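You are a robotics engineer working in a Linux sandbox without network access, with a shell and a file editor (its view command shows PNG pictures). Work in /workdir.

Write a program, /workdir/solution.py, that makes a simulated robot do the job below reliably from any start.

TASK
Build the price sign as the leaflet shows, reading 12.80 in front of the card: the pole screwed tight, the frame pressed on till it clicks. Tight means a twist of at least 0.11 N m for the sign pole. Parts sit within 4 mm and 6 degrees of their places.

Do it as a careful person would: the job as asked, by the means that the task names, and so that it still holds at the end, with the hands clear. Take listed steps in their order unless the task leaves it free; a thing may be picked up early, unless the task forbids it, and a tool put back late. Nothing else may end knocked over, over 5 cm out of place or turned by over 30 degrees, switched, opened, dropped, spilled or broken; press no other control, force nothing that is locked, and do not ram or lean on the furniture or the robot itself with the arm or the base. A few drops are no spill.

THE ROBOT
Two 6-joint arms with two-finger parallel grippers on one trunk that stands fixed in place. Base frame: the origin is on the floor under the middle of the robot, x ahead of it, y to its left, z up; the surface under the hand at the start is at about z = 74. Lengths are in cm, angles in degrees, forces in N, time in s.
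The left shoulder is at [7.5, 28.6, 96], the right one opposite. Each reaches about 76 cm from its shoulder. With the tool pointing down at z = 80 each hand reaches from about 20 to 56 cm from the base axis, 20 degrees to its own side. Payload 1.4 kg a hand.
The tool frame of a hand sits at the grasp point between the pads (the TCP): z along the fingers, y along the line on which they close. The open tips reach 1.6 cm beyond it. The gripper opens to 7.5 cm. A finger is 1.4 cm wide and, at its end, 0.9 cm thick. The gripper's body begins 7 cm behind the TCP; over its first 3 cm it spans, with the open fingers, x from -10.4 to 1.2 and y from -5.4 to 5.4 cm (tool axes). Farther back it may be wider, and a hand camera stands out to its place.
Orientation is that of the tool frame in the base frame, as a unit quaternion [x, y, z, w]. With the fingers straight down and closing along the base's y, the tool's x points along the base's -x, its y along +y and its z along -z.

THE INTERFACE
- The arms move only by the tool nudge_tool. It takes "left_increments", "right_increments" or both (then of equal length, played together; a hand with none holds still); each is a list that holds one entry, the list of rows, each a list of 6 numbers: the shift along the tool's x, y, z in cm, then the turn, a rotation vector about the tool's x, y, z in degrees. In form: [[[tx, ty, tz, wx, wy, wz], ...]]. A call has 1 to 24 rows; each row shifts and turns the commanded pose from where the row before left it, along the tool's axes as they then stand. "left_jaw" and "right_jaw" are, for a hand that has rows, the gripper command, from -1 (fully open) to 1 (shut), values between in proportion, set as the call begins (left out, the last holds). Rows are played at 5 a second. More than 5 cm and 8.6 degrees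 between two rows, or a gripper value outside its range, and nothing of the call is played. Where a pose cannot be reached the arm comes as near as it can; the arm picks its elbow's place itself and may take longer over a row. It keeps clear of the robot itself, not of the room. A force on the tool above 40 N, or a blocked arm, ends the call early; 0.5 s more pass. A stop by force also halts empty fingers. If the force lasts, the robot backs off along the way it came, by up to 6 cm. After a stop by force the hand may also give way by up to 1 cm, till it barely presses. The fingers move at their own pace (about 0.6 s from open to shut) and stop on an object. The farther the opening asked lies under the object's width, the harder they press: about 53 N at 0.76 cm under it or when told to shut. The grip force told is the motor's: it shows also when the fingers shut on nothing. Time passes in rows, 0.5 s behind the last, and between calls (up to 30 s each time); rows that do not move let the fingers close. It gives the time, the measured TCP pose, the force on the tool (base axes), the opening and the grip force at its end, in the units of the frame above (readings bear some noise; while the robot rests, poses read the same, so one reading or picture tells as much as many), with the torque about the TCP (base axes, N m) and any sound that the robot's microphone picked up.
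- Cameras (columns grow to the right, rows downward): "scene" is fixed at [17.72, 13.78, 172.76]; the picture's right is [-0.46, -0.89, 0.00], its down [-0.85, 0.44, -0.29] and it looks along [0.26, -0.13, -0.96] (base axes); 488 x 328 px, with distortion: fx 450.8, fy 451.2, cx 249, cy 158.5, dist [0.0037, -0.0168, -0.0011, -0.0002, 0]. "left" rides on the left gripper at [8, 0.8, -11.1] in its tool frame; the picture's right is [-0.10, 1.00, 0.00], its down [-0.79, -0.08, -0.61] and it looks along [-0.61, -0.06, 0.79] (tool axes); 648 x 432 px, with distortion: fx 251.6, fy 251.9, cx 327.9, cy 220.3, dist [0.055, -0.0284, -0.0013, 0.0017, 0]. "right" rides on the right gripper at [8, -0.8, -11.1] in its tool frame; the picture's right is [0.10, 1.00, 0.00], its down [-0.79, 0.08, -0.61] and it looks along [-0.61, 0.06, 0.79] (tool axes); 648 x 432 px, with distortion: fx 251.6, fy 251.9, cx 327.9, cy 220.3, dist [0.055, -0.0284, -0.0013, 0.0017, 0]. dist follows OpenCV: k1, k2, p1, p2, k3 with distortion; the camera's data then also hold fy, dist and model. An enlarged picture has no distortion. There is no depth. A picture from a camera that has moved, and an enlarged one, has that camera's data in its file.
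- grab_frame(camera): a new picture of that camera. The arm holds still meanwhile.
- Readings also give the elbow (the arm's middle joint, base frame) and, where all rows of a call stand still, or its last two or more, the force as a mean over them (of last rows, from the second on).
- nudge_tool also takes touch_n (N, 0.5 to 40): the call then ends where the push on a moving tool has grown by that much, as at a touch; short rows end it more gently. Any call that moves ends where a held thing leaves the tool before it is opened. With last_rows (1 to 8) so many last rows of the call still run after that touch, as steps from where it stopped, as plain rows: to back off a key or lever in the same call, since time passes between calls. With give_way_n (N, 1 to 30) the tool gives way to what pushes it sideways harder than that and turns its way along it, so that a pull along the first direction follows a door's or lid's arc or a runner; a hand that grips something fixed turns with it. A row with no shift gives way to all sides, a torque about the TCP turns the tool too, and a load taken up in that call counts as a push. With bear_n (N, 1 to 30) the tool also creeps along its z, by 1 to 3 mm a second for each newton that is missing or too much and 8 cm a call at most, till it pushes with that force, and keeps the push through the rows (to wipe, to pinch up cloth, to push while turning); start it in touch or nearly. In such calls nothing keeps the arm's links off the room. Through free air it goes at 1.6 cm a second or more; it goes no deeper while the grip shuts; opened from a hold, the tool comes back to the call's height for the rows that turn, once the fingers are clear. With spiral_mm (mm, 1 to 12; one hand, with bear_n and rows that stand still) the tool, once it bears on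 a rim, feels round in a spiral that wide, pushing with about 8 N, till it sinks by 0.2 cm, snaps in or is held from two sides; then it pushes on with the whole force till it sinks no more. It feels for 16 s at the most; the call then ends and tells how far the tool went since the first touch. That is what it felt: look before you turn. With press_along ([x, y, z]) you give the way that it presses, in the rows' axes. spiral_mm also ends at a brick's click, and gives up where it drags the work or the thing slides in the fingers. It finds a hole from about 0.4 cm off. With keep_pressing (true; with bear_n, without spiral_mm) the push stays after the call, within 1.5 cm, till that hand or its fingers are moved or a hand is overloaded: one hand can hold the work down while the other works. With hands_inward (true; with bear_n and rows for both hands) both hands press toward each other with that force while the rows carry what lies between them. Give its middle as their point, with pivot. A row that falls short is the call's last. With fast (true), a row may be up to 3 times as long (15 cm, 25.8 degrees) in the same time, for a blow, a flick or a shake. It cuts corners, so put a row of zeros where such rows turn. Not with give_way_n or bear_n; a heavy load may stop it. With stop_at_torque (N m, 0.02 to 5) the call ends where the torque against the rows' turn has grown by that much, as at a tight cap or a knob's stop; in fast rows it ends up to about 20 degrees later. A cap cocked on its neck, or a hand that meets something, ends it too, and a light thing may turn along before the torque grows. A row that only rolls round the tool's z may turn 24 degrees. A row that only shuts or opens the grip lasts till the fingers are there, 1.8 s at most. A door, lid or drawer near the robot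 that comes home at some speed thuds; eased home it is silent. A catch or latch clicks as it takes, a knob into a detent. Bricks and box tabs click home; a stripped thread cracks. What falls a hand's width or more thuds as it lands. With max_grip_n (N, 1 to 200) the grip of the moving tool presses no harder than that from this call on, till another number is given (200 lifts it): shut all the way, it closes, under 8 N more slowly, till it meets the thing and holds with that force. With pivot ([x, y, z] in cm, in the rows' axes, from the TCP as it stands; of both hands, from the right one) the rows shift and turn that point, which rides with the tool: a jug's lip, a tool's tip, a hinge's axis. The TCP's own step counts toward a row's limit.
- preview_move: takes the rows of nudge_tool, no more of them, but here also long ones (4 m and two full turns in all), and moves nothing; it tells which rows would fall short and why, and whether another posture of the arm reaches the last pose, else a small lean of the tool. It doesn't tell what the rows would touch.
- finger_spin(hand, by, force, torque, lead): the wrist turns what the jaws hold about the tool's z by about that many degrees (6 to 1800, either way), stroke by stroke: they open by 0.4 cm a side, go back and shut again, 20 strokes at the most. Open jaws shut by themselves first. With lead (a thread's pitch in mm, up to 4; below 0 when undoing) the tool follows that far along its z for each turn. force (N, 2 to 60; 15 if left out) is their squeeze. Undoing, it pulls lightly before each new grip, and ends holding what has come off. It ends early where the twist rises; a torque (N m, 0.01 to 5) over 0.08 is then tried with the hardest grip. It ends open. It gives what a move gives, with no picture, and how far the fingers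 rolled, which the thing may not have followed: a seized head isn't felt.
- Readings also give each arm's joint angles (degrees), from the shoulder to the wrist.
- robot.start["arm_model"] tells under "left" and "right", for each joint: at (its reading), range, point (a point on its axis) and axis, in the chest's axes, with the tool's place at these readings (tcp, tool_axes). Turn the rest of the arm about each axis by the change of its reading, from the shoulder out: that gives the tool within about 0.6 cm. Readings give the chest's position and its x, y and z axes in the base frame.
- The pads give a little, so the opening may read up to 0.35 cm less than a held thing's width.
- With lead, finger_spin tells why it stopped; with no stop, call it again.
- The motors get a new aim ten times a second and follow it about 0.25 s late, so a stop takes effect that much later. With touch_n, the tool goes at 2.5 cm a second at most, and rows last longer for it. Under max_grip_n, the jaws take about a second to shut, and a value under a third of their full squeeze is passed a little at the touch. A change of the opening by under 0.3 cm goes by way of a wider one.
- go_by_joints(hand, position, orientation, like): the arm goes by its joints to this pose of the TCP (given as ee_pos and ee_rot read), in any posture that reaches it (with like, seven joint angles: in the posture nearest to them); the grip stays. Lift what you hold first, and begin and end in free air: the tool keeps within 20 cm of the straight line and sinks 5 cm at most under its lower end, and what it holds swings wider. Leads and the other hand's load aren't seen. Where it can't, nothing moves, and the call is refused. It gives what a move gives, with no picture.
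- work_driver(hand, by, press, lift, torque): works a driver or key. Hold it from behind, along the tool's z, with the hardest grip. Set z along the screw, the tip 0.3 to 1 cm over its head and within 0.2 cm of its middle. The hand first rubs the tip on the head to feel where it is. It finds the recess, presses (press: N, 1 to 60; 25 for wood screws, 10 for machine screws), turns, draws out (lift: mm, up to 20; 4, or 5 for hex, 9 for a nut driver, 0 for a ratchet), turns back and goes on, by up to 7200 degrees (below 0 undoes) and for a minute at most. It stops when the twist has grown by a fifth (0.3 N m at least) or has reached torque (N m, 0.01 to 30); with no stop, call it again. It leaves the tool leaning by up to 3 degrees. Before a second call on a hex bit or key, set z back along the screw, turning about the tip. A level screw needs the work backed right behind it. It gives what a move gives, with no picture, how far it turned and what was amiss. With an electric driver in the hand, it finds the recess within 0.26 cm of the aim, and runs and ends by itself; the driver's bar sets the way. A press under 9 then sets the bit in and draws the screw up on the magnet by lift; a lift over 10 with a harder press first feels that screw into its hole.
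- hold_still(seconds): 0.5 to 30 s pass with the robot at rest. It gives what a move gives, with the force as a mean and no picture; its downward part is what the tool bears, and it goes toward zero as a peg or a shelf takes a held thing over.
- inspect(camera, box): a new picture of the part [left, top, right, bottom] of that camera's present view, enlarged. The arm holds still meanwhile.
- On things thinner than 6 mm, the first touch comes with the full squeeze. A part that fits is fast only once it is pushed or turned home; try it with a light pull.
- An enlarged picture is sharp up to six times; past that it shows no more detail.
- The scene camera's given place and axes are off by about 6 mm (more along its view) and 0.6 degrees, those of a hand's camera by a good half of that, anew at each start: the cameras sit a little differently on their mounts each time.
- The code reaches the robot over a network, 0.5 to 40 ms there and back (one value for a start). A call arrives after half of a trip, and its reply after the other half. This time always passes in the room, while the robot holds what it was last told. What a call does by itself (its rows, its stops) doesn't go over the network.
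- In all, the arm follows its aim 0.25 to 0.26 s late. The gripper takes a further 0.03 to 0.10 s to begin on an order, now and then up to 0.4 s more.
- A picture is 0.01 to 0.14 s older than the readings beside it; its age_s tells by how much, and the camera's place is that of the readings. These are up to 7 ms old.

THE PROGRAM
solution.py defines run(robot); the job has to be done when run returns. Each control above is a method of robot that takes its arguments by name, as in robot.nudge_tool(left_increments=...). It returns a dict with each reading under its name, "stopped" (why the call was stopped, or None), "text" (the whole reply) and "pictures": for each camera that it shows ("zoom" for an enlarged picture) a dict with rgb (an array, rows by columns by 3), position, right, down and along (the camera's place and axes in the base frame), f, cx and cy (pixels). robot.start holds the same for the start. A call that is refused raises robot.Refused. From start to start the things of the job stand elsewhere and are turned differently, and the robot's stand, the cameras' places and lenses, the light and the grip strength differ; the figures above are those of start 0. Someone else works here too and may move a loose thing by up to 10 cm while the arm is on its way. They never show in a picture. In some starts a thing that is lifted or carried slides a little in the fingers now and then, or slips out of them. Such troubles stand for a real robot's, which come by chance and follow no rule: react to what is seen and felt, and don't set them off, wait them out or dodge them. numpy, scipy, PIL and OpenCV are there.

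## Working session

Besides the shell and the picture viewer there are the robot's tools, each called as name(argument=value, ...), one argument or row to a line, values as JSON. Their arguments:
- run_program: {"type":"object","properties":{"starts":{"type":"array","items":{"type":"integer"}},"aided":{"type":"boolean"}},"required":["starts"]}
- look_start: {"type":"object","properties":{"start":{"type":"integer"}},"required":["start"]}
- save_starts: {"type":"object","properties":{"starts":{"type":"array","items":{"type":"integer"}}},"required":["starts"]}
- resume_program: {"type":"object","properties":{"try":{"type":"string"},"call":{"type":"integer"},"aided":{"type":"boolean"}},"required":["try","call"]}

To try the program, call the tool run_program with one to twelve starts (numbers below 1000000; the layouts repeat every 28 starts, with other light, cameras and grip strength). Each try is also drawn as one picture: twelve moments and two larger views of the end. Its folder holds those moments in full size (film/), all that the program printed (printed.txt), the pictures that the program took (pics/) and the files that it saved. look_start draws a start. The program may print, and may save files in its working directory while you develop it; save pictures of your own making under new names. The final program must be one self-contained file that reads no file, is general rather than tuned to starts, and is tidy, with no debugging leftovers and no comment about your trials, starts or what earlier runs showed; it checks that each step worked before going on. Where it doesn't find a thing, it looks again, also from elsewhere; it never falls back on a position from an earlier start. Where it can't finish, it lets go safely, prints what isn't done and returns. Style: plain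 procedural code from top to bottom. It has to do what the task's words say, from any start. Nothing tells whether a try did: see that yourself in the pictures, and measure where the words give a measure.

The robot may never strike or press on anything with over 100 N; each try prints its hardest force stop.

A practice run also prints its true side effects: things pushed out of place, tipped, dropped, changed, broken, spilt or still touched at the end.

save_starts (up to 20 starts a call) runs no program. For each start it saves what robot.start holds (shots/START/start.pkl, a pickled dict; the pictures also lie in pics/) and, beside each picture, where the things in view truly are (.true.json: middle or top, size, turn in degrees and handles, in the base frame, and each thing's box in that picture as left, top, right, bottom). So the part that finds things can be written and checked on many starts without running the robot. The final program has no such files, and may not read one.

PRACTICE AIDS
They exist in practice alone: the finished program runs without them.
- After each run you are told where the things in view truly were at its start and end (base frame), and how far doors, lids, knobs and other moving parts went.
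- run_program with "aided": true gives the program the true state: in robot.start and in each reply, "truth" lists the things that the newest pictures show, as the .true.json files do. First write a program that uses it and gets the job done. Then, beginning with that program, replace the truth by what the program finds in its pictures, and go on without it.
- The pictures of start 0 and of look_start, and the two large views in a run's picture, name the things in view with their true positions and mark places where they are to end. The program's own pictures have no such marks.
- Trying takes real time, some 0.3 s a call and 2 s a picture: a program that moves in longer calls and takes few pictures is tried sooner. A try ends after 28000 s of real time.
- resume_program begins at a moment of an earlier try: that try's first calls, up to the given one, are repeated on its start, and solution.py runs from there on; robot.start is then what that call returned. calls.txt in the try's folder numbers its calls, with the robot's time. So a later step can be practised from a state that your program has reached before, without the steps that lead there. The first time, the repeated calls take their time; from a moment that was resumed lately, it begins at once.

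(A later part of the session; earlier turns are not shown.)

run_program(
  starts=[21,6,13,1],
)

```text
start 21: the program ran to its end; ended at 202 s after 141 calls; force stops 0; side effects: none; picture: runs/021_start21/film.png
truly, at the start (base frame, cm): number one tile middle [29.8, -25.3, 77.6], turned -95.0 degrees; number two tile middle [22.4, -27.3, 77.6], turned -95.0 degrees; number eight tile middle [23.6, -11.8, 77.6], turned -95.0 degrees; number zero tile middle [30.6, -14.9, 77.6], turned -95.0 degrees; rice wine card middle [42.9, -20.4, 80.5], turned -102.0 degrees; sign pole middle [22.2, 17.4, 80.4], turned -90.0 degrees; number frame middle [31.7, 17.4, 78.2], turned -90.0 degrees; number nine tile middle [30.2, -20.1, 77.6], turned -95.0 degrees; number five tile middle [22.8, -22.2, 77.6], turned -95.0 degrees; sign foot middle [33.1, 0.5, 75.6], turned -90.0 degrees; number three tile middle [23.2, -17.0, 77.6], turned -95.0 degrees; tile holder middle [26.6, -19.8, 75.0], turned -95.0 degrees; peg board middle [27.2, 17.4, 75.2], turned -90.0 degrees; card holder middle [43.0, -20.4, 75.2], turned -102.0 degrees; display hook middle [24.4, -50.1, 78.7], turned -90.0 degrees; display hook middle [24.4, -55.5, 78.7], turned -90.0 degrees
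truly, at the end (base frame, cm): number one tile middle [29.8, -25.3, 77.6], turned -95.0 degrees; number two tile middle [22.4, -27.3, 77.6], turned -95.0 degrees; number eight tile middle [23.6, -11.8, 77.6], turned -95.0 degrees; number zero tile middle [30.6, -14.9, 77.6], turned -95.0 degrees; rice wine card middle [42.9, -20.4, 80.5], turned -102.0 degrees; sign pole middle [22.2, 17.4, 80.4], turned -90.0 degrees; number frame middle [31.7, 17.4, 78.2], turned -90.0 degrees; number nine tile middle [30.2, -20.1, 77.6], turned -95.0 degrees; number five tile middle [22.8, -22.2, 77.6], turned -95.0 degrees; number three tile middle [23.2, -17.0, 77.6], turned -95.0 degrees; tile holder middle [26.6, -19.8, 75.0], turned -95.0 degrees; card holder middle [43.0, -20.4, 75.2], turned -102.0 degrees; display hook middle [24.4, -50.1, 78.7], turned -90.0 degrees; peg board middle [27.2, 17.4, 75.2], turned -90.0 degrees; sign foot middle [33.1, 0.5, 75.6], turned -90.0 degrees; display hook middle [24.4, -55.5, 78.7], turned -90.0 degrees
FAILED survey []

start 6: the program ran to its end; ended at 787 s after 686 calls; force stops 0; side effects: price card is still touched; picture: runs/021_start6/film.png
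truly, at the start (base frame, cm): number one tile middle [53.3, -18.8, 77.6], turned -94.0 degrees; number two tile middle [45.9, -20.8, 77.6], turned -94.0 degrees; number eight tile middle [47.1, -5.2, 77.6], turned -94.0 degrees; number zero tile middle [54.1, -8.4, 77.6], turned -94.0 degrees; rice wine card middle [62.7, -12.8, 80.5], turned -84.0 degrees; sign pole middle [41.8, 24.7, 80.4], turned -103.0 degrees; number frame middle [57.4, 20.4, 76.4], turned -170.0 degrees; peg board middle [46.7, 23.6, 75.2], turned -103.0 degrees; display hook middle [44.4, -45.1, 78.7], turned -90.0 degrees; sign foot middle [53.1, 5.5, 75.6], turned -90.0 degrees; display hook middle [44.4, -50.5, 78.7], turned -90.0 degrees; display hook middle [44.4, -55.9, 78.7], turned -90.0 degrees; number three tile middle [46.7, -10.4, 77.6], turned -94.0 degrees; hook holder middle [46.4, -50.5, 76.8], turned -90.0 degrees; chalk box middle [42.6, -68.5, 79.3], turned -95.0 degrees; number five tile middle [46.3, -15.6, 77.6], turned -94.0 degrees
truly, at the end (base frame, cm): number one tile middle [42.6, 16.6, 91.2], turned -88.0 degrees; number two tile middle [42.7, 12.8, 91.1], turned -89.0 degrees; number eight tile middle [42.8, 7.5, 91.1], turned -89.0 degrees; number zero tile middle [42.7, 3.6, 91.1], turned -89.0 degrees; rice wine card middle [45.6, 10.2, 96.1], turned -107.0 degrees; sign pole middle [43.5, 10.2, 81.3], turned -101.0 degrees; number frame middle [43.5, 10.1, 88.1], turned -89.0 degrees; sign foot middle [43.5, 10.2, 75.6], turned -164.0 degrees; number three tile middle [46.7, -10.4, 77.6], turned -94.0 degrees; peg board middle [47.3, 23.7, 75.2], turned -104.0 degrees; number five tile middle [46.3, -15.6, 77.6], turned -94.0 degrees; tile holder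 middle [50.1, -13.3, 75.0], turned -94.0 degrees; folded t-shirt middle [39.0, 67.0, 77.1], turned -89.0 degrees; folded t-shirt middle [40.0, 67.4, 75.0], turned -91.0 degrees; card holder middle [63.4, -12.9, 75.2], turned -102.0 degrees; leaflet middle [78.3, 10.7, 87.3], turned -91.0 degrees
FAILED fit_card []

start 13: the program ran to its end; ended at 785 s after 725 calls; force stops 0; side effects: price tile is still touched; picture: runs/021_start13/film.png
truly, at the start (base frame, cm): number one tile middle [43.3, -15.0, 77.6], turned -98.0 degrees; number two tile middle [35.9, -16.6, 77.6], turned -98.0 degrees; number eight tile middle [38.0, -1.1, 77.6], turned -98.0 degrees; number zero tile middle [44.8, -4.7, 77.6], turned -98.0 degrees; rice wine card middle [54.2, -2.1, 80.5], turned -97.0 degrees; sign pole middle [40.2, 28.2, 80.4], turned -76.0 degrees; number frame middle [58.0, 34.2, 75.5], turned -84.0 degrees; number five tile middle [36.6, -11.4, 77.6], turned -98.0 degrees; number three tile middle [37.3, -6.3, 77.6], turned -98.0 degrees; number nine tile middle [44.0, -9.8, 77.6], turned -98.0 degrees; tile holder middle [40.5, -9.3, 75.0], turned -98.0 degrees; peg board middle [45.1, 29.4, 75.2], turned -76.0 degrees; sign foot middle [43.1, 10.5, 75.6], turned -90.0 degrees; card holder middle [54.3, -2.1, 75.2], turned -97.0 degrees; display hook middle [34.4, -40.1, 78.7], turned -90.0 degrees; display hook middle [34.4, -45.5, 78.7], turned -90.0 degrees
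truly, at the end (base frame, cm): number one tile middle [41.5, 17.0, 91.1], turned -82.0 degrees; number two tile middle [42.0, 13.2, 91.1], turned -82.0 degrees; number eight tile middle [42.6, 7.7, 92.9], turned -89.0 degrees; number zero tile middle [41.3, -3.2, 77.6], turned -85.0 degrees; rice wine card middle [54.2, -2.1, 80.5], turned -97.0 degrees; sign pole middle [43.1, 10.6, 81.3], turned 2.0 degrees; number frame middle [43.1, 10.6, 88.1], turned -82.0 degrees; sign foot middle [43.1, 10.6, 75.6], turned -90.0 degrees; number nine tile middle [41.7, -8.4, 77.6], turned -85.0 degrees; number three tile middle [34.3, -6.3, 77.6], turned -85.0 degrees; card holder middle [54.3, -2.1, 75.2], turned -97.0 degrees; tile holder middle [38.1, -8.6, 75.0], turned -85.0 degrees; number five tile middle [34.7, -11.5, 77.6], turned -85.0 degrees; peg board middle [45.2, 25.9, 75.2], turned -75.0 degrees; leaflet middle [71.2, 13.2, 87.3], turned -88.0 degrees; folded t-shirt middle [29.0, 72.0, 77.1], turned -89.0 degrees
FAILED fit_tile [2]

start 1: the program ran to its end; ended at 199 s after 135 calls; force stops 0; side effects: none; picture: runs/021_start1/film.png
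truly, at the start (base frame, cm): number one tile middle [29.7, -20.8, 77.6], turned -106.0 degrees; number two tile middle [22.1, -21.3, 77.6], turned -106.0 degrees; number eight tile middle [26.4, -6.3, 77.6], turned -106.0 degrees; number zero tile middle [32.6, -10.8, 77.6], turned -106.0 degrees; rice wine card middle [43.0, -22.3, 80.5], turned -86.0 degrees; sign pole middle [22.3, 21.7, 80.4], turned -75.0 degrees; number frame middle [36.2, 27.2, 77.0], turned 140.0 degrees; number nine tile middle [31.2, -15.8, 77.6], turned -106.0 degrees; number five tile middle [23.5, -16.3, 77.6], turned -106.0 degrees; number three tile middle [25.0, -11.3, 77.6], turned -106.0 degrees; card holder middle [43.1, -22.3, 75.2], turned -86.0 degrees; tile holder middle [27.7, -14.8, 75.0], turned -106.0 degrees; sign foot middle [33.1, 5.5, 75.6], turned -90.0 degrees; peg board middle [27.1, 23.0, 75.2], turned -75.0 degrees; display hook middle [24.4, -45.1, 78.7], turned -90.0 degrees; leaflet middle [61.7, -36.5, 87.3], turned -90.0 degrees
truly, at the end (base frame, cm): number one tile middle [29.7, -20.8, 77.6], turned -106.0 degrees; number two tile middle [22.1, -21.3, 77.6], turned -106.0 degrees; number eight tile middle [26.4, -6.3, 77.6], turned -106.0 degrees; number zero tile middle [32.6, -10.8, 77.6], turned -106.0 degrees; rice wine card middle [43.0, -22.3, 80.5], turned -86.0 degrees; sign pole middle [22.3, 21.7, 80.4], turned -75.0 degrees; number frame middle [36.2, 27.2, 77.0], turned 140.0 degrees; number nine tile middle [31.2, -15.8, 77.6], turned -106.0 degrees; number five tile middle [23.5, -16.3, 77.6], turned -106.0 degrees; number three tile middle [25.0, -11.3, 77.6], turned -106.0 degrees; tile holder middle [27.7, -14.8, 75.0], turned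 -106.0 degrees; card holder middle [43.1, -22.3, 75.2], turned -86.0 degrees; display hook middle [24.4, -45.1, 78.7], turned -90.0 degrees; peg board middle [27.1, 23.0, 75.2], turned -75.0 degrees; display hook middle [24.4, -50.5, 78.7], turned -90.0 degrees; sign foot middle [33.1, 5.5, 75.6], turned -90.0 degrees
FAILED survey []
```

```bash
cd /workdir; ls; ls runs | tail -20; wc -l src/*.py dev/*.py; cat dev/lg.sh
```

```text
__pycache__
dev
pics
runs
shots
solution.py
src
src_v1
start0
014_start0
015_start10
016_start10
017_start0
017_start19
017_start4
018_start0
018_start4
019_start10
019_start19
019_start4
020_start13
020_start21
020_start26
020_start3
020_start6
021_start1
021_start13
021_start21
021_start6
    76 src/a_geom.py
   103 src/b_model.py
   131 src/c_fit.py
    49 src/d_arm.py
    73 src/e_parts.py
   214 src/f_world.py
   154 src/g_move.py
   247 src/h_find.py
   142 src/i_steps.py
   253 src/j_job.py
    30 dev/aid.py
    61 dev/base0.py
    32 dev/bundle.py
   129 dev/c_fit_old.py
     5 dev/ckdata.py
    14 dev/dbg.py
    63 dev/hooks.py
    19 dev/lay.py
    37 dev/lib.py
    40 dev/m1.py
     9 dev/m2.py
    61 dev/m3.py
    13 dev/m4.py
    10 dev/m5.py
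     9 dev/m6.py
    10 dev/m7.py
     9 dev/mo.py
    21 dev/mont.py
    14 dev/rect.py
     5 dev/run.py
    25 dev/t1.py
    18 dev/t10.py
    41 dev/t11.py
    32 dev/t12.py
    15 dev/t13.py
     9 dev/t14.py
    17 dev/t2.py
    16 dev/t20.py
     6 dev/t21.py
    23 dev/t22.py
    32 dev/t23.py
    29 dev/t24.py
    13 dev/t25.py
    24 dev/t26.py
    11 dev/t27.py
    19 dev/t28.py
    18 dev/t29.py
    25 dev/t3.py
    23 dev/t4.py
    14 dev/t5.py
    29 dev/t6.py
    19 dev/t7.py
    15 dev/t8.py
     4 dev/t9.py
  2510 total
#!/bin/bash
# usage: dev/lg.sh run start 'grep-pattern' [width]  -> one compact line
grep -E -e "$3" /workdir/runs/$1_start$2/log.txt | sed 's/^\[[0-9]* [0-9]*\] *//' | tr -s ' ' | sed 's/\[ /[/g; s/ \]/]/g' | cut -c1-${4:-70} | tr '\n' ';'; echo
```

```bash
cd /workdir; cat src/a_geom.py src/b_model.py src/c_fit.py src/d_arm.py src/e_parts.py
```

```text
import cv2
import numpy as np
from scipy.ndimage import gaussian_filter, gaussian_filter1d
from scipy.spatial import ConvexHull
from scipy.spatial.transform import Rotation

EX, EY, EZ = np.eye(3)


# ---------------------------------------------------------------- poses (4 x 4, cm and degrees)

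def pose(position=(0, 0, 0), rotation=np.eye(3)):
    T = np.eye(4)
    T[:3, :3] = rotation
    T[:3, 3] = position
    return T


def turn(vector):
    return Rotation.from_rotvec(np.radians(vector)).as_matrix()


def turn_of(matrix):
    return np.degrees(Rotation.from_matrix(matrix).as_rotvec())


def shift(x=0.0, y=0.0, z=0.0):
    return pose((x, y, z))


def spin(x=0.0, y=0.0, z=0.0):
    return pose(rotation=turn((x, y, z)))


def stand(x, y, z, yaw=0.0):
    return pose((x, y, z), turn((0, 0, yaw)))


def inv(T):
    return pose(-T[:3, :3].T @ T[:3, 3], T[:3, :3].T)


def nudged(T, six):
    """T shifted and turned along its own axes."""
    return T @ pose(six[:3], turn(six[3:6]))


def moved(T, six):
    """T shifted and turned about its origin along the outer axes."""
    return pose(T[:3, 3] + six[:3], turn(six[3:6]) @ T[:3, :3])


def between(A, B):
    """The six numbers for which moved(A, six) is B."""
    return np.r_[B[:3, 3] - A[:3, 3], turn_of(B[:3, :3] @ A[:3, :3].T)]


def apply(T, points):
    return np.asarray(points, float) @ T[:3, :3].T + T[:3, 3]


def norm(v):
    return float(np.linalg.norm(v))


def wrap(angle):
    return (angle + 180.0) % 360.0 - 180.0


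def yaw_of(T):
    return float(np.degrees(np.arctan2(T[1, 0], T[0, 0])))


def angle_between(a, b):
    return float(np.degrees(np.arctan2(norm(np.cross(a, b)), np.dot(a, b))))


# ---------------------------------------------------------------- shapes
# A shape holds edge samples (point, direction, the normals of the two faces that meet there, which
# side is lighter when both faces or one face show), upright cylinders, and convex solids that hide things.

def new_shape():
    return {"edges": np.zeros((0, 14)), "tubes": [], "solids": []}


def add_edge(shape, a, b, n1, n2, both=0, alone=0, step=0.25, margin=0.08):
    a, b = np.array(a, float), np.array(b, float)
    length = norm(b - a)
    count = max(2, int(round(length / step)))
    along = (b - a) / length
    at = np.linspace(margin, length - margin, 2 * count + 1)[1::2]
    rest = np.tile(np.r_[along, n1, n2, both, alone], (count, 1))
    shape["edges"] = np.vstack([shape["edges"], np.c_[a + at[:, None] * along, rest]])


def add_box(shape, low, high, tone=0, step=0.25, floor=True):
    ends = np.array([low, high], float)
    axes = np.eye(3)
    for k in range(3):
        i, j = [(2, 1), (2, 0), (0, 1)][k]
        for si in (0, 1):
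            for sj in (0, 1):
                if not floor and i == 2 and si == 0:
                    continue
                a = ends[0].copy()
                a[i], a[j] = ends[si, i], ends[sj, j]
                b = a.copy()
                b[k] = ends[1, k]
                add_edge(shape, a, b, axes[i] * (2 * si - 1), axes[j] * (2 * sj - 1), 0, -tone, step)
    shape["solids"].append((np.vstack([axes, -axes]), np.r_[ends[1], -ends[0]]))


def add_opening(shape, x, y, z, length, width, step=0.25):
    for s in (-1, 1):
        add_edge(shape, (x - length / 2, y + s * width / 2, z), (x + length / 2, y + s * width / 2, z),
                 EZ, -s * EY, -1, -1, step)
        add_edge(shape, (x + s * length / 2, y - width / 2, z), (x + s * length / 2, y + width / 2, z),
                 EZ, -s * EX, -1, -1, step / 2)


def add_ring(shape, radius, z, up, both=0, alone=0, step=0.25):
    t = np.linspace(0, 2 * np.pi, max(16, int(2 * np.pi * radius / step)), endpoint=False)
    out = np.c_[np.cos(t), np.sin(t), 0 * t]
    rest = np.tile([both, alone], (len(t), 1))
    ring = np.c_[out * radius + z * EZ, np.cross(EZ, out), np.tile(up * EZ, (len(t), 1)), out, rest]
    shape["edges"] = np.vstack([shape["edges"], ring])


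def add_cylinder(shape, radius, z0, z1, tone=0, step=0.25, top=True, floor=True):
    if top:
        add_ring(shape, radius, z1, 1, 0, -tone, step)
    if floor:
        add_ring(shape, radius, z0, -1, 0, -tone, step)
    shape["tubes"].append((radius, z0, z1, -tone, step))
    t = np.linspace(0, 2 * np.pi, 24, endpoint=False)
    sides = np.c_[np.cos(t), np.sin(t), 0 * t]
    shape["solids"].append((np.vstack([sides, EZ, -EZ]), np.r_[np.full(24, radius * 0.99), z1, -z0]))


def hull_solid(points):
    planes = np.unique(np.round(ConvexHull(points).equations, 6), axis=0)
    return planes[:, :3], -planes[:, 3]


def hidden(points, eye, solid, slack=0.03):
    """Which of the points the convex solid hides from the eye."""
    A, b = solid
    room = (b - slack) - points @ A.T
    rate = (eye - points) @ A.T
    rate[np.abs(rate) < 1e-9] = 1e-9
    t = room / rate
    enter = np.where(rate < 0, t, 0.0).max(axis=1)
    leave = np.where(rate > 0, t, 1.0).min(axis=1)
    return np.maximum(enter, 0.0) < np.minimum(leave, 1.0)


def shown_edges(shape, eye):
    """Points, directions, outward vectors, expected contrast and weights of the edges that face the eye."""
    E = shape["edges"]
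    sight = eye - E[:, :3]
    sight /= np.linalg.norm(sight, axis=1)[:, None]
    c1, c2 = (E[:, 6:9] * sight).sum(1), (E[:, 9:12] * sight).sum(1)
    both = (c1 > 0) & (c2 > 0)
    sign = np.where(both, E[:, 12], E[:, 13])
    out = np.where(E[:, 12:13] != 0, E[:, 9:12], E[:, 6:9] + E[:, 9:12])
    weight = np.where(both & (sign == 0), 0.5, 1.0)
    keep = ((c1 > 0) | (c2 > 0)) & ~(both & (sign == 0) & (np.minimum(c1, c2) < 0.08))
    rows = [np.c_[E[:, :6], out, sign, weight][keep]]
    for radius, z0, z1, alone, step in shape["tubes"]:
        far = norm(eye[:2])
        if far > radius * 1.05:
            z = np.linspace(z0, z1, 2 * max(2, int((z1 - z0) / step)) + 1)[1::2]
            for s in (-1, 1):
                t = np.arctan2(eye[1], eye[0]) + s * np.arccos(radius / far)
                side = np.array([np.cos(t), np.sin(t), 0.0])
                rest = np.tile(np.r_[EZ, side, alone, 1.0], (len(z), 1))
                rows.append(np.c_[side * radius + z[:, None] * EZ, rest])
    return np.vstack(rows)


# ---------------------------------------------------------------- fitting shapes to pictures

def make_view(picture):
    """A picture without distortion, with its camera's pose as read."""
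    rgb = np.ascontiguousarray(picture["rgb"])
    f, cx, cy = picture["f"], picture["cx"], picture["cy"]
    if picture.get("dist") is not None:
        given = np.array([[f, 0, cx], [0, picture["fy"], cy], [0, 0, 1]])
        wanted = np.array([[f, 0, cx], [0, f, cy], [0, 0, 1]])
        maps = cv2.initUndistortRectifyMap(given, np.array(picture["dist"], float), None, wanted,
                                           rgb.shape[1::-1], cv2.CV_32FC1)
        rgb = cv2.remap(rgb, *maps, cv2.INTER_LINEAR, borderMode=cv2.BORDER_REPLICATE)
    u, _, v = np.linalg.svd(np.c_[picture["right"], picture["down"], picture["along"]])
    tones = cv2.GaussianBlur(np.log(rgb.astype(np.float32) + 16), (0, 0), 0.8)
    return {"rgb": rgb, "tones": tones, "f": f, "centre": np.array([cx, cy], float),
            "size": np.array(rgb.shape[1::-1]), "read": pose(picture["position"], u @ v)}


def project(view, points):
    """Pixels of points given in the camera's frame."""
    return points[..., :2] / np.maximum(points[..., 2:], 0.5) * view["f"] + view["centre"]


def pixels_at(image, uv):
    uv = uv.astype(np.float32)
    return cv2.remap(image, uv[..., 0], uv[..., 1], cv2.INTER_LINEAR, borderMode=cv2.BORDER_REPLICATE)


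def unhidden(points, bodies, own=None):
    """Which points (camera frame) no body hides. A body is a shape and its pose in the camera's frame."""
    keep = np.ones(len(points), bool)
    for k, (shape, T) in enumerate(bodies):
        back = inv(T)
        local = apply(back, points)
        for solid in shape["solids"]:
            if keep.any():
                keep[keep] = ~hidden(local[keep], back[:3, 3], solid, 0.03 if k == own else -0.03)
    return keep


def in_picture(view, points):
    uv = project(view, points)
    return (points[..., 2] > 3) & (uv > 4).all(-1) & (uv < view["size"] - 5).all(-1)


def edges_in_view(view, bodies, k):
    """The edge samples of body k that show, and how far each moves across itself when the body is nudged."""
    shape, T = bodies[k]
    R = T[:3, :3]
    rows = shown_edges(shape, inv(T)[:3, 3])
    rows = rows[in_picture(view, apply(T, rows[:, :3]))]
    rows = rows[unhidden(apply(T, rows[:, :3]), bodies, k)]
    points = apply(T, rows[:, :3])
    uv = project(view, points)
    along = (project(view, points + 0.01 * rows[:, 3:6] @ R.T) - uv) * 100
    pace = np.linalg.norm(along, axis=1)
    normal = along[:, ::-1] * [1, -1] / np.maximum(pace, 1e-9)[:, None]
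    depth = points[:, 2:]
    slope = np.c_[normal, -(normal * points[:, :2] / depth).sum(1)] * view["f"] / depth @ R
    sign = rows[:, 9] * np.sign((slope * rows[:, 6:9]).sum(1))
    weight = rows[:, 10] * np.clip(pace * depth[:, 0] / view["f"], 0, 1) * np.clip(pace / 16, 0.3, 1)
    keep = weight > 0.08
    return {"points": rows[keep, :3], "uv": uv[keep], "normal": normal[keep], "sign": sign[keep],
            "weight": weight[keep], "rate": np.c_[slope, np.radians(np.cross(rows[:, :3], slope))][keep]}


def edge_profiles(view, uv, normal, sign, reach):
    """Edge strength (0 to 1) across each sample, thinned to its peaks, and the peaks' exact places."""
    s = np.arange(-reach - 2, reach + 3, dtype=float)
    line = uv[:, None, :] + s[None, :, None] * normal[:, None, :]
    along = normal[:, None, ::-1] * [1, -1]
    tones = sum(pixels_at(view["tones"], line + t * along) for t in (-2.4, -1.2, 0, 1.2, 2.4)) / 5
    slope = (tones[:, 2:] - tones[:, :-2]) / 2
    size = np.sqrt((slope ** 2).mean(2))
    size = np.where(slope.mean(2) * sign[:, None] < 0, 0.2 * size, size)
    left, mid, right = size[:, :-2], size[:, 1:-1], size[:, 2:]
    peak = (mid >= left) & (mid > right)
    place = s[2:-2] + np.where(peak, 0.5 * (left - right) / np.minimum(left - 2 * mid + right, -1e-9), 0)
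    strength = mid ** 2 / (mid ** 2 + 0.022 ** 2) * (0.7 + 0.3 * np.minimum(mid / 0.2, 1))
    return np.where(peak, strength, 0.0), place


def fit(view, bodies, spread):
    """Lays the first bodies' edges on the picture's edges. Their nudges are spread @ z, with z expected to
    be standard normal. Gives z, its covariance, and for each of them the share of its edges found."""
    count, n = len(spread) // 6, spread.shape[1]
    spread = spread.reshape(count, 6, n)
    random = np.random.default_rng(0)
    z, cov, match, amount = np.zeros(n), np.eye(n), np.zeros(count), np.zeros(count)
    far = None
    for stage in range(5):
        now = [(shape, nudged(T, spread[k] @ z) if k < count else T) for k, (shape, T) in enumerate(bodies)]
        found = [edges_in_view(view, now, k) for k in range(count)]
        K = np.concatenate([np.full(len(e["uv"]), k) for k, e in enumerate(found)])
        if len(K) < 6:
            break
        J = np.vstack([e["rate"] @ spread[k] for k, e in enumerate(found)])
        uv, normal, sign, W = (np.concatenate([e[key] for e in found]) for key in ("uv", "normal", "sign", "weight"))
        doubt = np.percentile(np.linalg.norm(J, axis=1), 85)
        far = int(np.clip(2.5 * doubt, 6, 70)) if far is None else max(4, int(far / 2.5))
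        G, S = edge_profiles(view, uv, normal, sign, far)
        best = np.argsort(-G, axis=1)[:, :max(3, far // 3)]
        g, s = np.take_along_axis(G, best, 1), np.take_along_axis(S, best, 1)
        seeds, wide = [np.zeros(n)], max(1.2, far / 9)
        if stage == 0:
            soft = np.minimum(gaussian_filter1d(G, wide, axis=1) * wide * 2.5, 1)
            soft[:, [0, -1]] = 0
            some = random.permutation(len(J))[:400]
            steps = random.normal(size=(100 * far, n)) * random.uniform(0.2, 1.2, size=(100 * far, 1))
            at = np.clip(np.rint(steps @ J[some].T + far), 0, 2 * far).astype(int)
            seeds += list(steps[np.argsort(-(soft[some, at] @ W[some]))[:7]])
        top = -np.inf
        for step in seeds:
            for sigma in np.r_[np.geomspace(1.5 * wide, 1.0, 8), 1.0, 1.0]:
                miss = s - (J @ step)[:, None]
                like = g * np.exp(-0.5 * (miss / sigma) ** 2)
                total = like.sum(1)
                trust = W * total / (total + 0.15) / sigma ** 2 * 0.25
                H = (J * trust[:, None]).T @ J + np.eye(n)
                step = step + np.linalg.solve(H, J.T @ (trust * (like * miss).sum(1) / (total + 1e-9)) - z - step)
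            hit = (g * np.exp(-0.5 * ((s - (J @ step)[:, None]) / 1.5) ** 2)).max(1)
            worth = hit @ W - (z + step) @ (z + step)
            if worth > top:
                top, chosen, hits, information = worth, step, hit, H
        z, cov = z + chosen, np.linalg.inv(information)
        amount = np.bincount(K, W, count)
        match = np.bincount(K, W * hits, count) / np.maximum(amount, 1e-6)
        if far == 4:
            break
    return z, cov, match, amount

# ---------------------------------------------------------------- the arms' geometry

JOINTS = [0, 1, 3, 4, 5, 6]


def make_chain(model, chest):
    """The six joints of an arm in the base frame."""
    axes = np.array(model["axis"], float)[JOINTS] @ chest[:3, :3].T
    u, _, v = np.linalg.svd(np.array(model["tool_axes"], float).T)
    return {"axes": axes / np.linalg.norm(axes, axis=1)[:, None],
            "points": apply(chest, np.array(model["point"])[JOINTS]),
            "at": np.array(model["at"], float)[JOINTS], "range": np.array(model["range"], float)[JOINTS],
            "tool": chest @ pose(model["tcp"], u @ v)}


def forward(chain, q):
    """The tool's pose at joint angles q, with a point on each joint's axis and each axis."""
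    turns = turn(chain["axes"] * (q - chain["at"])[:, None])
    R, t = np.eye(3), np.zeros(3)
    points, axes = np.zeros((6, 3)), np.zeros((6, 3))
    for i in range(6):
        p = chain["points"][i]
        points[i], axes[i] = R @ p + t, R @ chain["axes"][i]
        R = R @ turns[i]
        t = points[i] - R @ p
    return pose(t, R) @ chain["tool"], points, axes


def jacobian(T, points, axes):
    """Shift (cm) and turn (degrees) of the tool for each degree of each joint."""
    return np.vstack([np.radians(np.cross(axes, T[:3, 3] - points)).T, axes.T])


def solve(chain, T, q, steps=40):
    """Joint angles within range that bring the tool nearest to T, and what is left (cm and degrees)."""
    scale = np.r_[1, 1, 1, 0.3, 0.3, 0.3]
    low, high = chain["range"].T
    q = np.clip(q, low, high)
    for _ in range(steps):
        now, points, axes = forward(chain, q)
        miss = between(now, T) * scale
        if norm(miss) < 0.003:
            break
        J = jacobian(now, points, axes) * scale[:, None]
        step = np.linalg.solve(J.T @ J + 2e-4 * np.eye(6), J.T @ miss)
        q = np.clip(q + step * min(1, 25 / np.abs(step).max()), low, high)
    return q, norm(between(forward(chain, q)[0], T) * scale)



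# ---------------------------------------------------------------- the parts (X along, Y to the back, Z up)

TABLE = 74.0
FOOT_RADIUS, FOOT_TOP, BOSS_TOP, STUD_TOP = 6.0, 1.05, 2.0, 3.2
POLE_RADIUS, POLE_SHOULDER, POLE_TOP = 1.08, 9.02, 10.5
BAR_LOW, BAR_TOP, POCKET_FLOOR = 2.45, 4.5, 3.0
POCKETS, POCKET_Y, SLOT_Y = (-6.57, -2.67, 2.67, 6.57), -0.69, 0.9
TILE, CARD = (3.4, 0.6, 6.2), (16.4, 0.3, 12.0)
BOARD, RACK, EASEL = (12.0, 17.0, 1.2), (21.0, 10.4, 2.0), (18.5, 5.0, 2.5)
SLOTS = [(-7.8, -3.6), (-2.6, -3.6), (2.6, -3.6), (7.8, -3.6), (-5.2, 3.6), (0.0, 3.6), (5.2, 3.6)]


def foot_shape():
    shape = new_shape()
    add_cylinder(shape, FOOT_RADIUS, 0, FOOT_TOP, -1)
    add_cylinder(shape, 1.6, FOOT_TOP, BOSS_TOP, floor=False)
    add_cylinder(shape, 0.38, BOSS_TOP, STUD_TOP - 0.1, 0, 0.15, top=False, floor=False)
    add_ring(shape, 0.3, STUD_TOP, 1, -1, -1, 0.1)
    return shape


def pole_shape():
    shape = new_shape()
    add_cylinder(shape, POLE_RADIUS, 0, POLE_SHOULDER, 0, 0.2)
    add_cylinder(shape, 0.5, POLE_SHOULDER, POLE_TOP - 0.1, 0, 0.15, top=False, floor=False)
    add_ring(shape, 0.5, POLE_SHOULDER, -1, 0, 0, 0.1)
    add_ring(shape, 0.37, POLE_TOP, 1, 0, 0, 0.1)
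    return shape


def frame_shape():
    shape = new_shape()
    add_box(shape, (-8.8, -1.5, BAR_LOW), (8.8, 1.5, BAR_TOP), -1)
    add_box(shape, (-0.66, -0.99, BAR_TOP), (0.66, -0.4, 6.1), 0, 0.1, floor=False)
    add_cylinder(shape, 1.28, 0, BAR_LOW, top=False)
    for angle in range(0, 360, 15):
        out, along = turn((0, angle, 0))[:, [0, 2]].T
        dot = np.array([0, -1.04, 5.41]) + 0.51 * out
        add_edge(shape, dot - 0.06 * along, dot + 0.06 * along, -EY, out, -1, -1, margin=0)
    for x in POCKETS:
        add_opening(shape, x, POCKET_Y, BAR_TOP, 3.52, 0.68)
    add_opening(shape, 0, SLOT_Y, BAR_TOP, 16.56, 0.38)
    return shape


def block_shape(size, tone=0, step=0.25):
    shape = new_shape()
    add_box(shape, (-size[0] / 2, -size[1] / 2, 0), (size[0] / 2, size[1] / 2, size[2]), tone, step)
    return shape


def finger_shape(side):
    """A finger's outline as its own hand's camera sees it, from the middle of its pad."""
    shape, mirror, toward = new_shape(), np.array([1, side, 1.0]), (0.6, 0, -0.8)
    tip, rim, heel, root = (0.66, 0, 1.52), (0.66, 0.27, 1.52), (-0.72, 0, 1.43), (-5.03, 0.16, -3.96)
    knee, back = (0.67, 0.74, -1.16), (0.69, 2.1, -4.46)
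    for a, b, out, step in ((tip, rim, (0.8, 0, 0.6), 0.04), (tip, heel, -EY, 0.15), (heel, root, -EY, 0.3),
                            (rim, knee, EY, 0.15), (knee, back, EY, 0.25)):
        add_edge(shape, a * mirror, b * mirror, toward, out * mirror, 1, 1, step, 0.03)
    for corners in ([tip, rim, heel, (-0.72, 0.27, 1.43), knee, (0.67, 0, -1.16), (-2.8, 0, -1.16), (-2.8, 0.74, -1.16)],
                    [knee, (0.67, 0, -1.16), (-2.8, 0, -1.16), (-2.8, 0.74, -1.16),
                     (0.7, 0, -7), (0.7, 3.1, -7), (-7.5, 0, -7), (-7.5, 3.1, -7)]):
        normals, offsets = hull_solid(np.array(corners) * mirror)
        shape["solids"].append((normals, offsets + 0.025))
    return shape


def palm_shape():
    shape = new_shape()
    shape["solids"].append((np.vstack([np.eye(3), -np.eye(3)]), np.array([1.2, 5.8, -6.3, 10.4, 5.8, 22])))
    return shape
```

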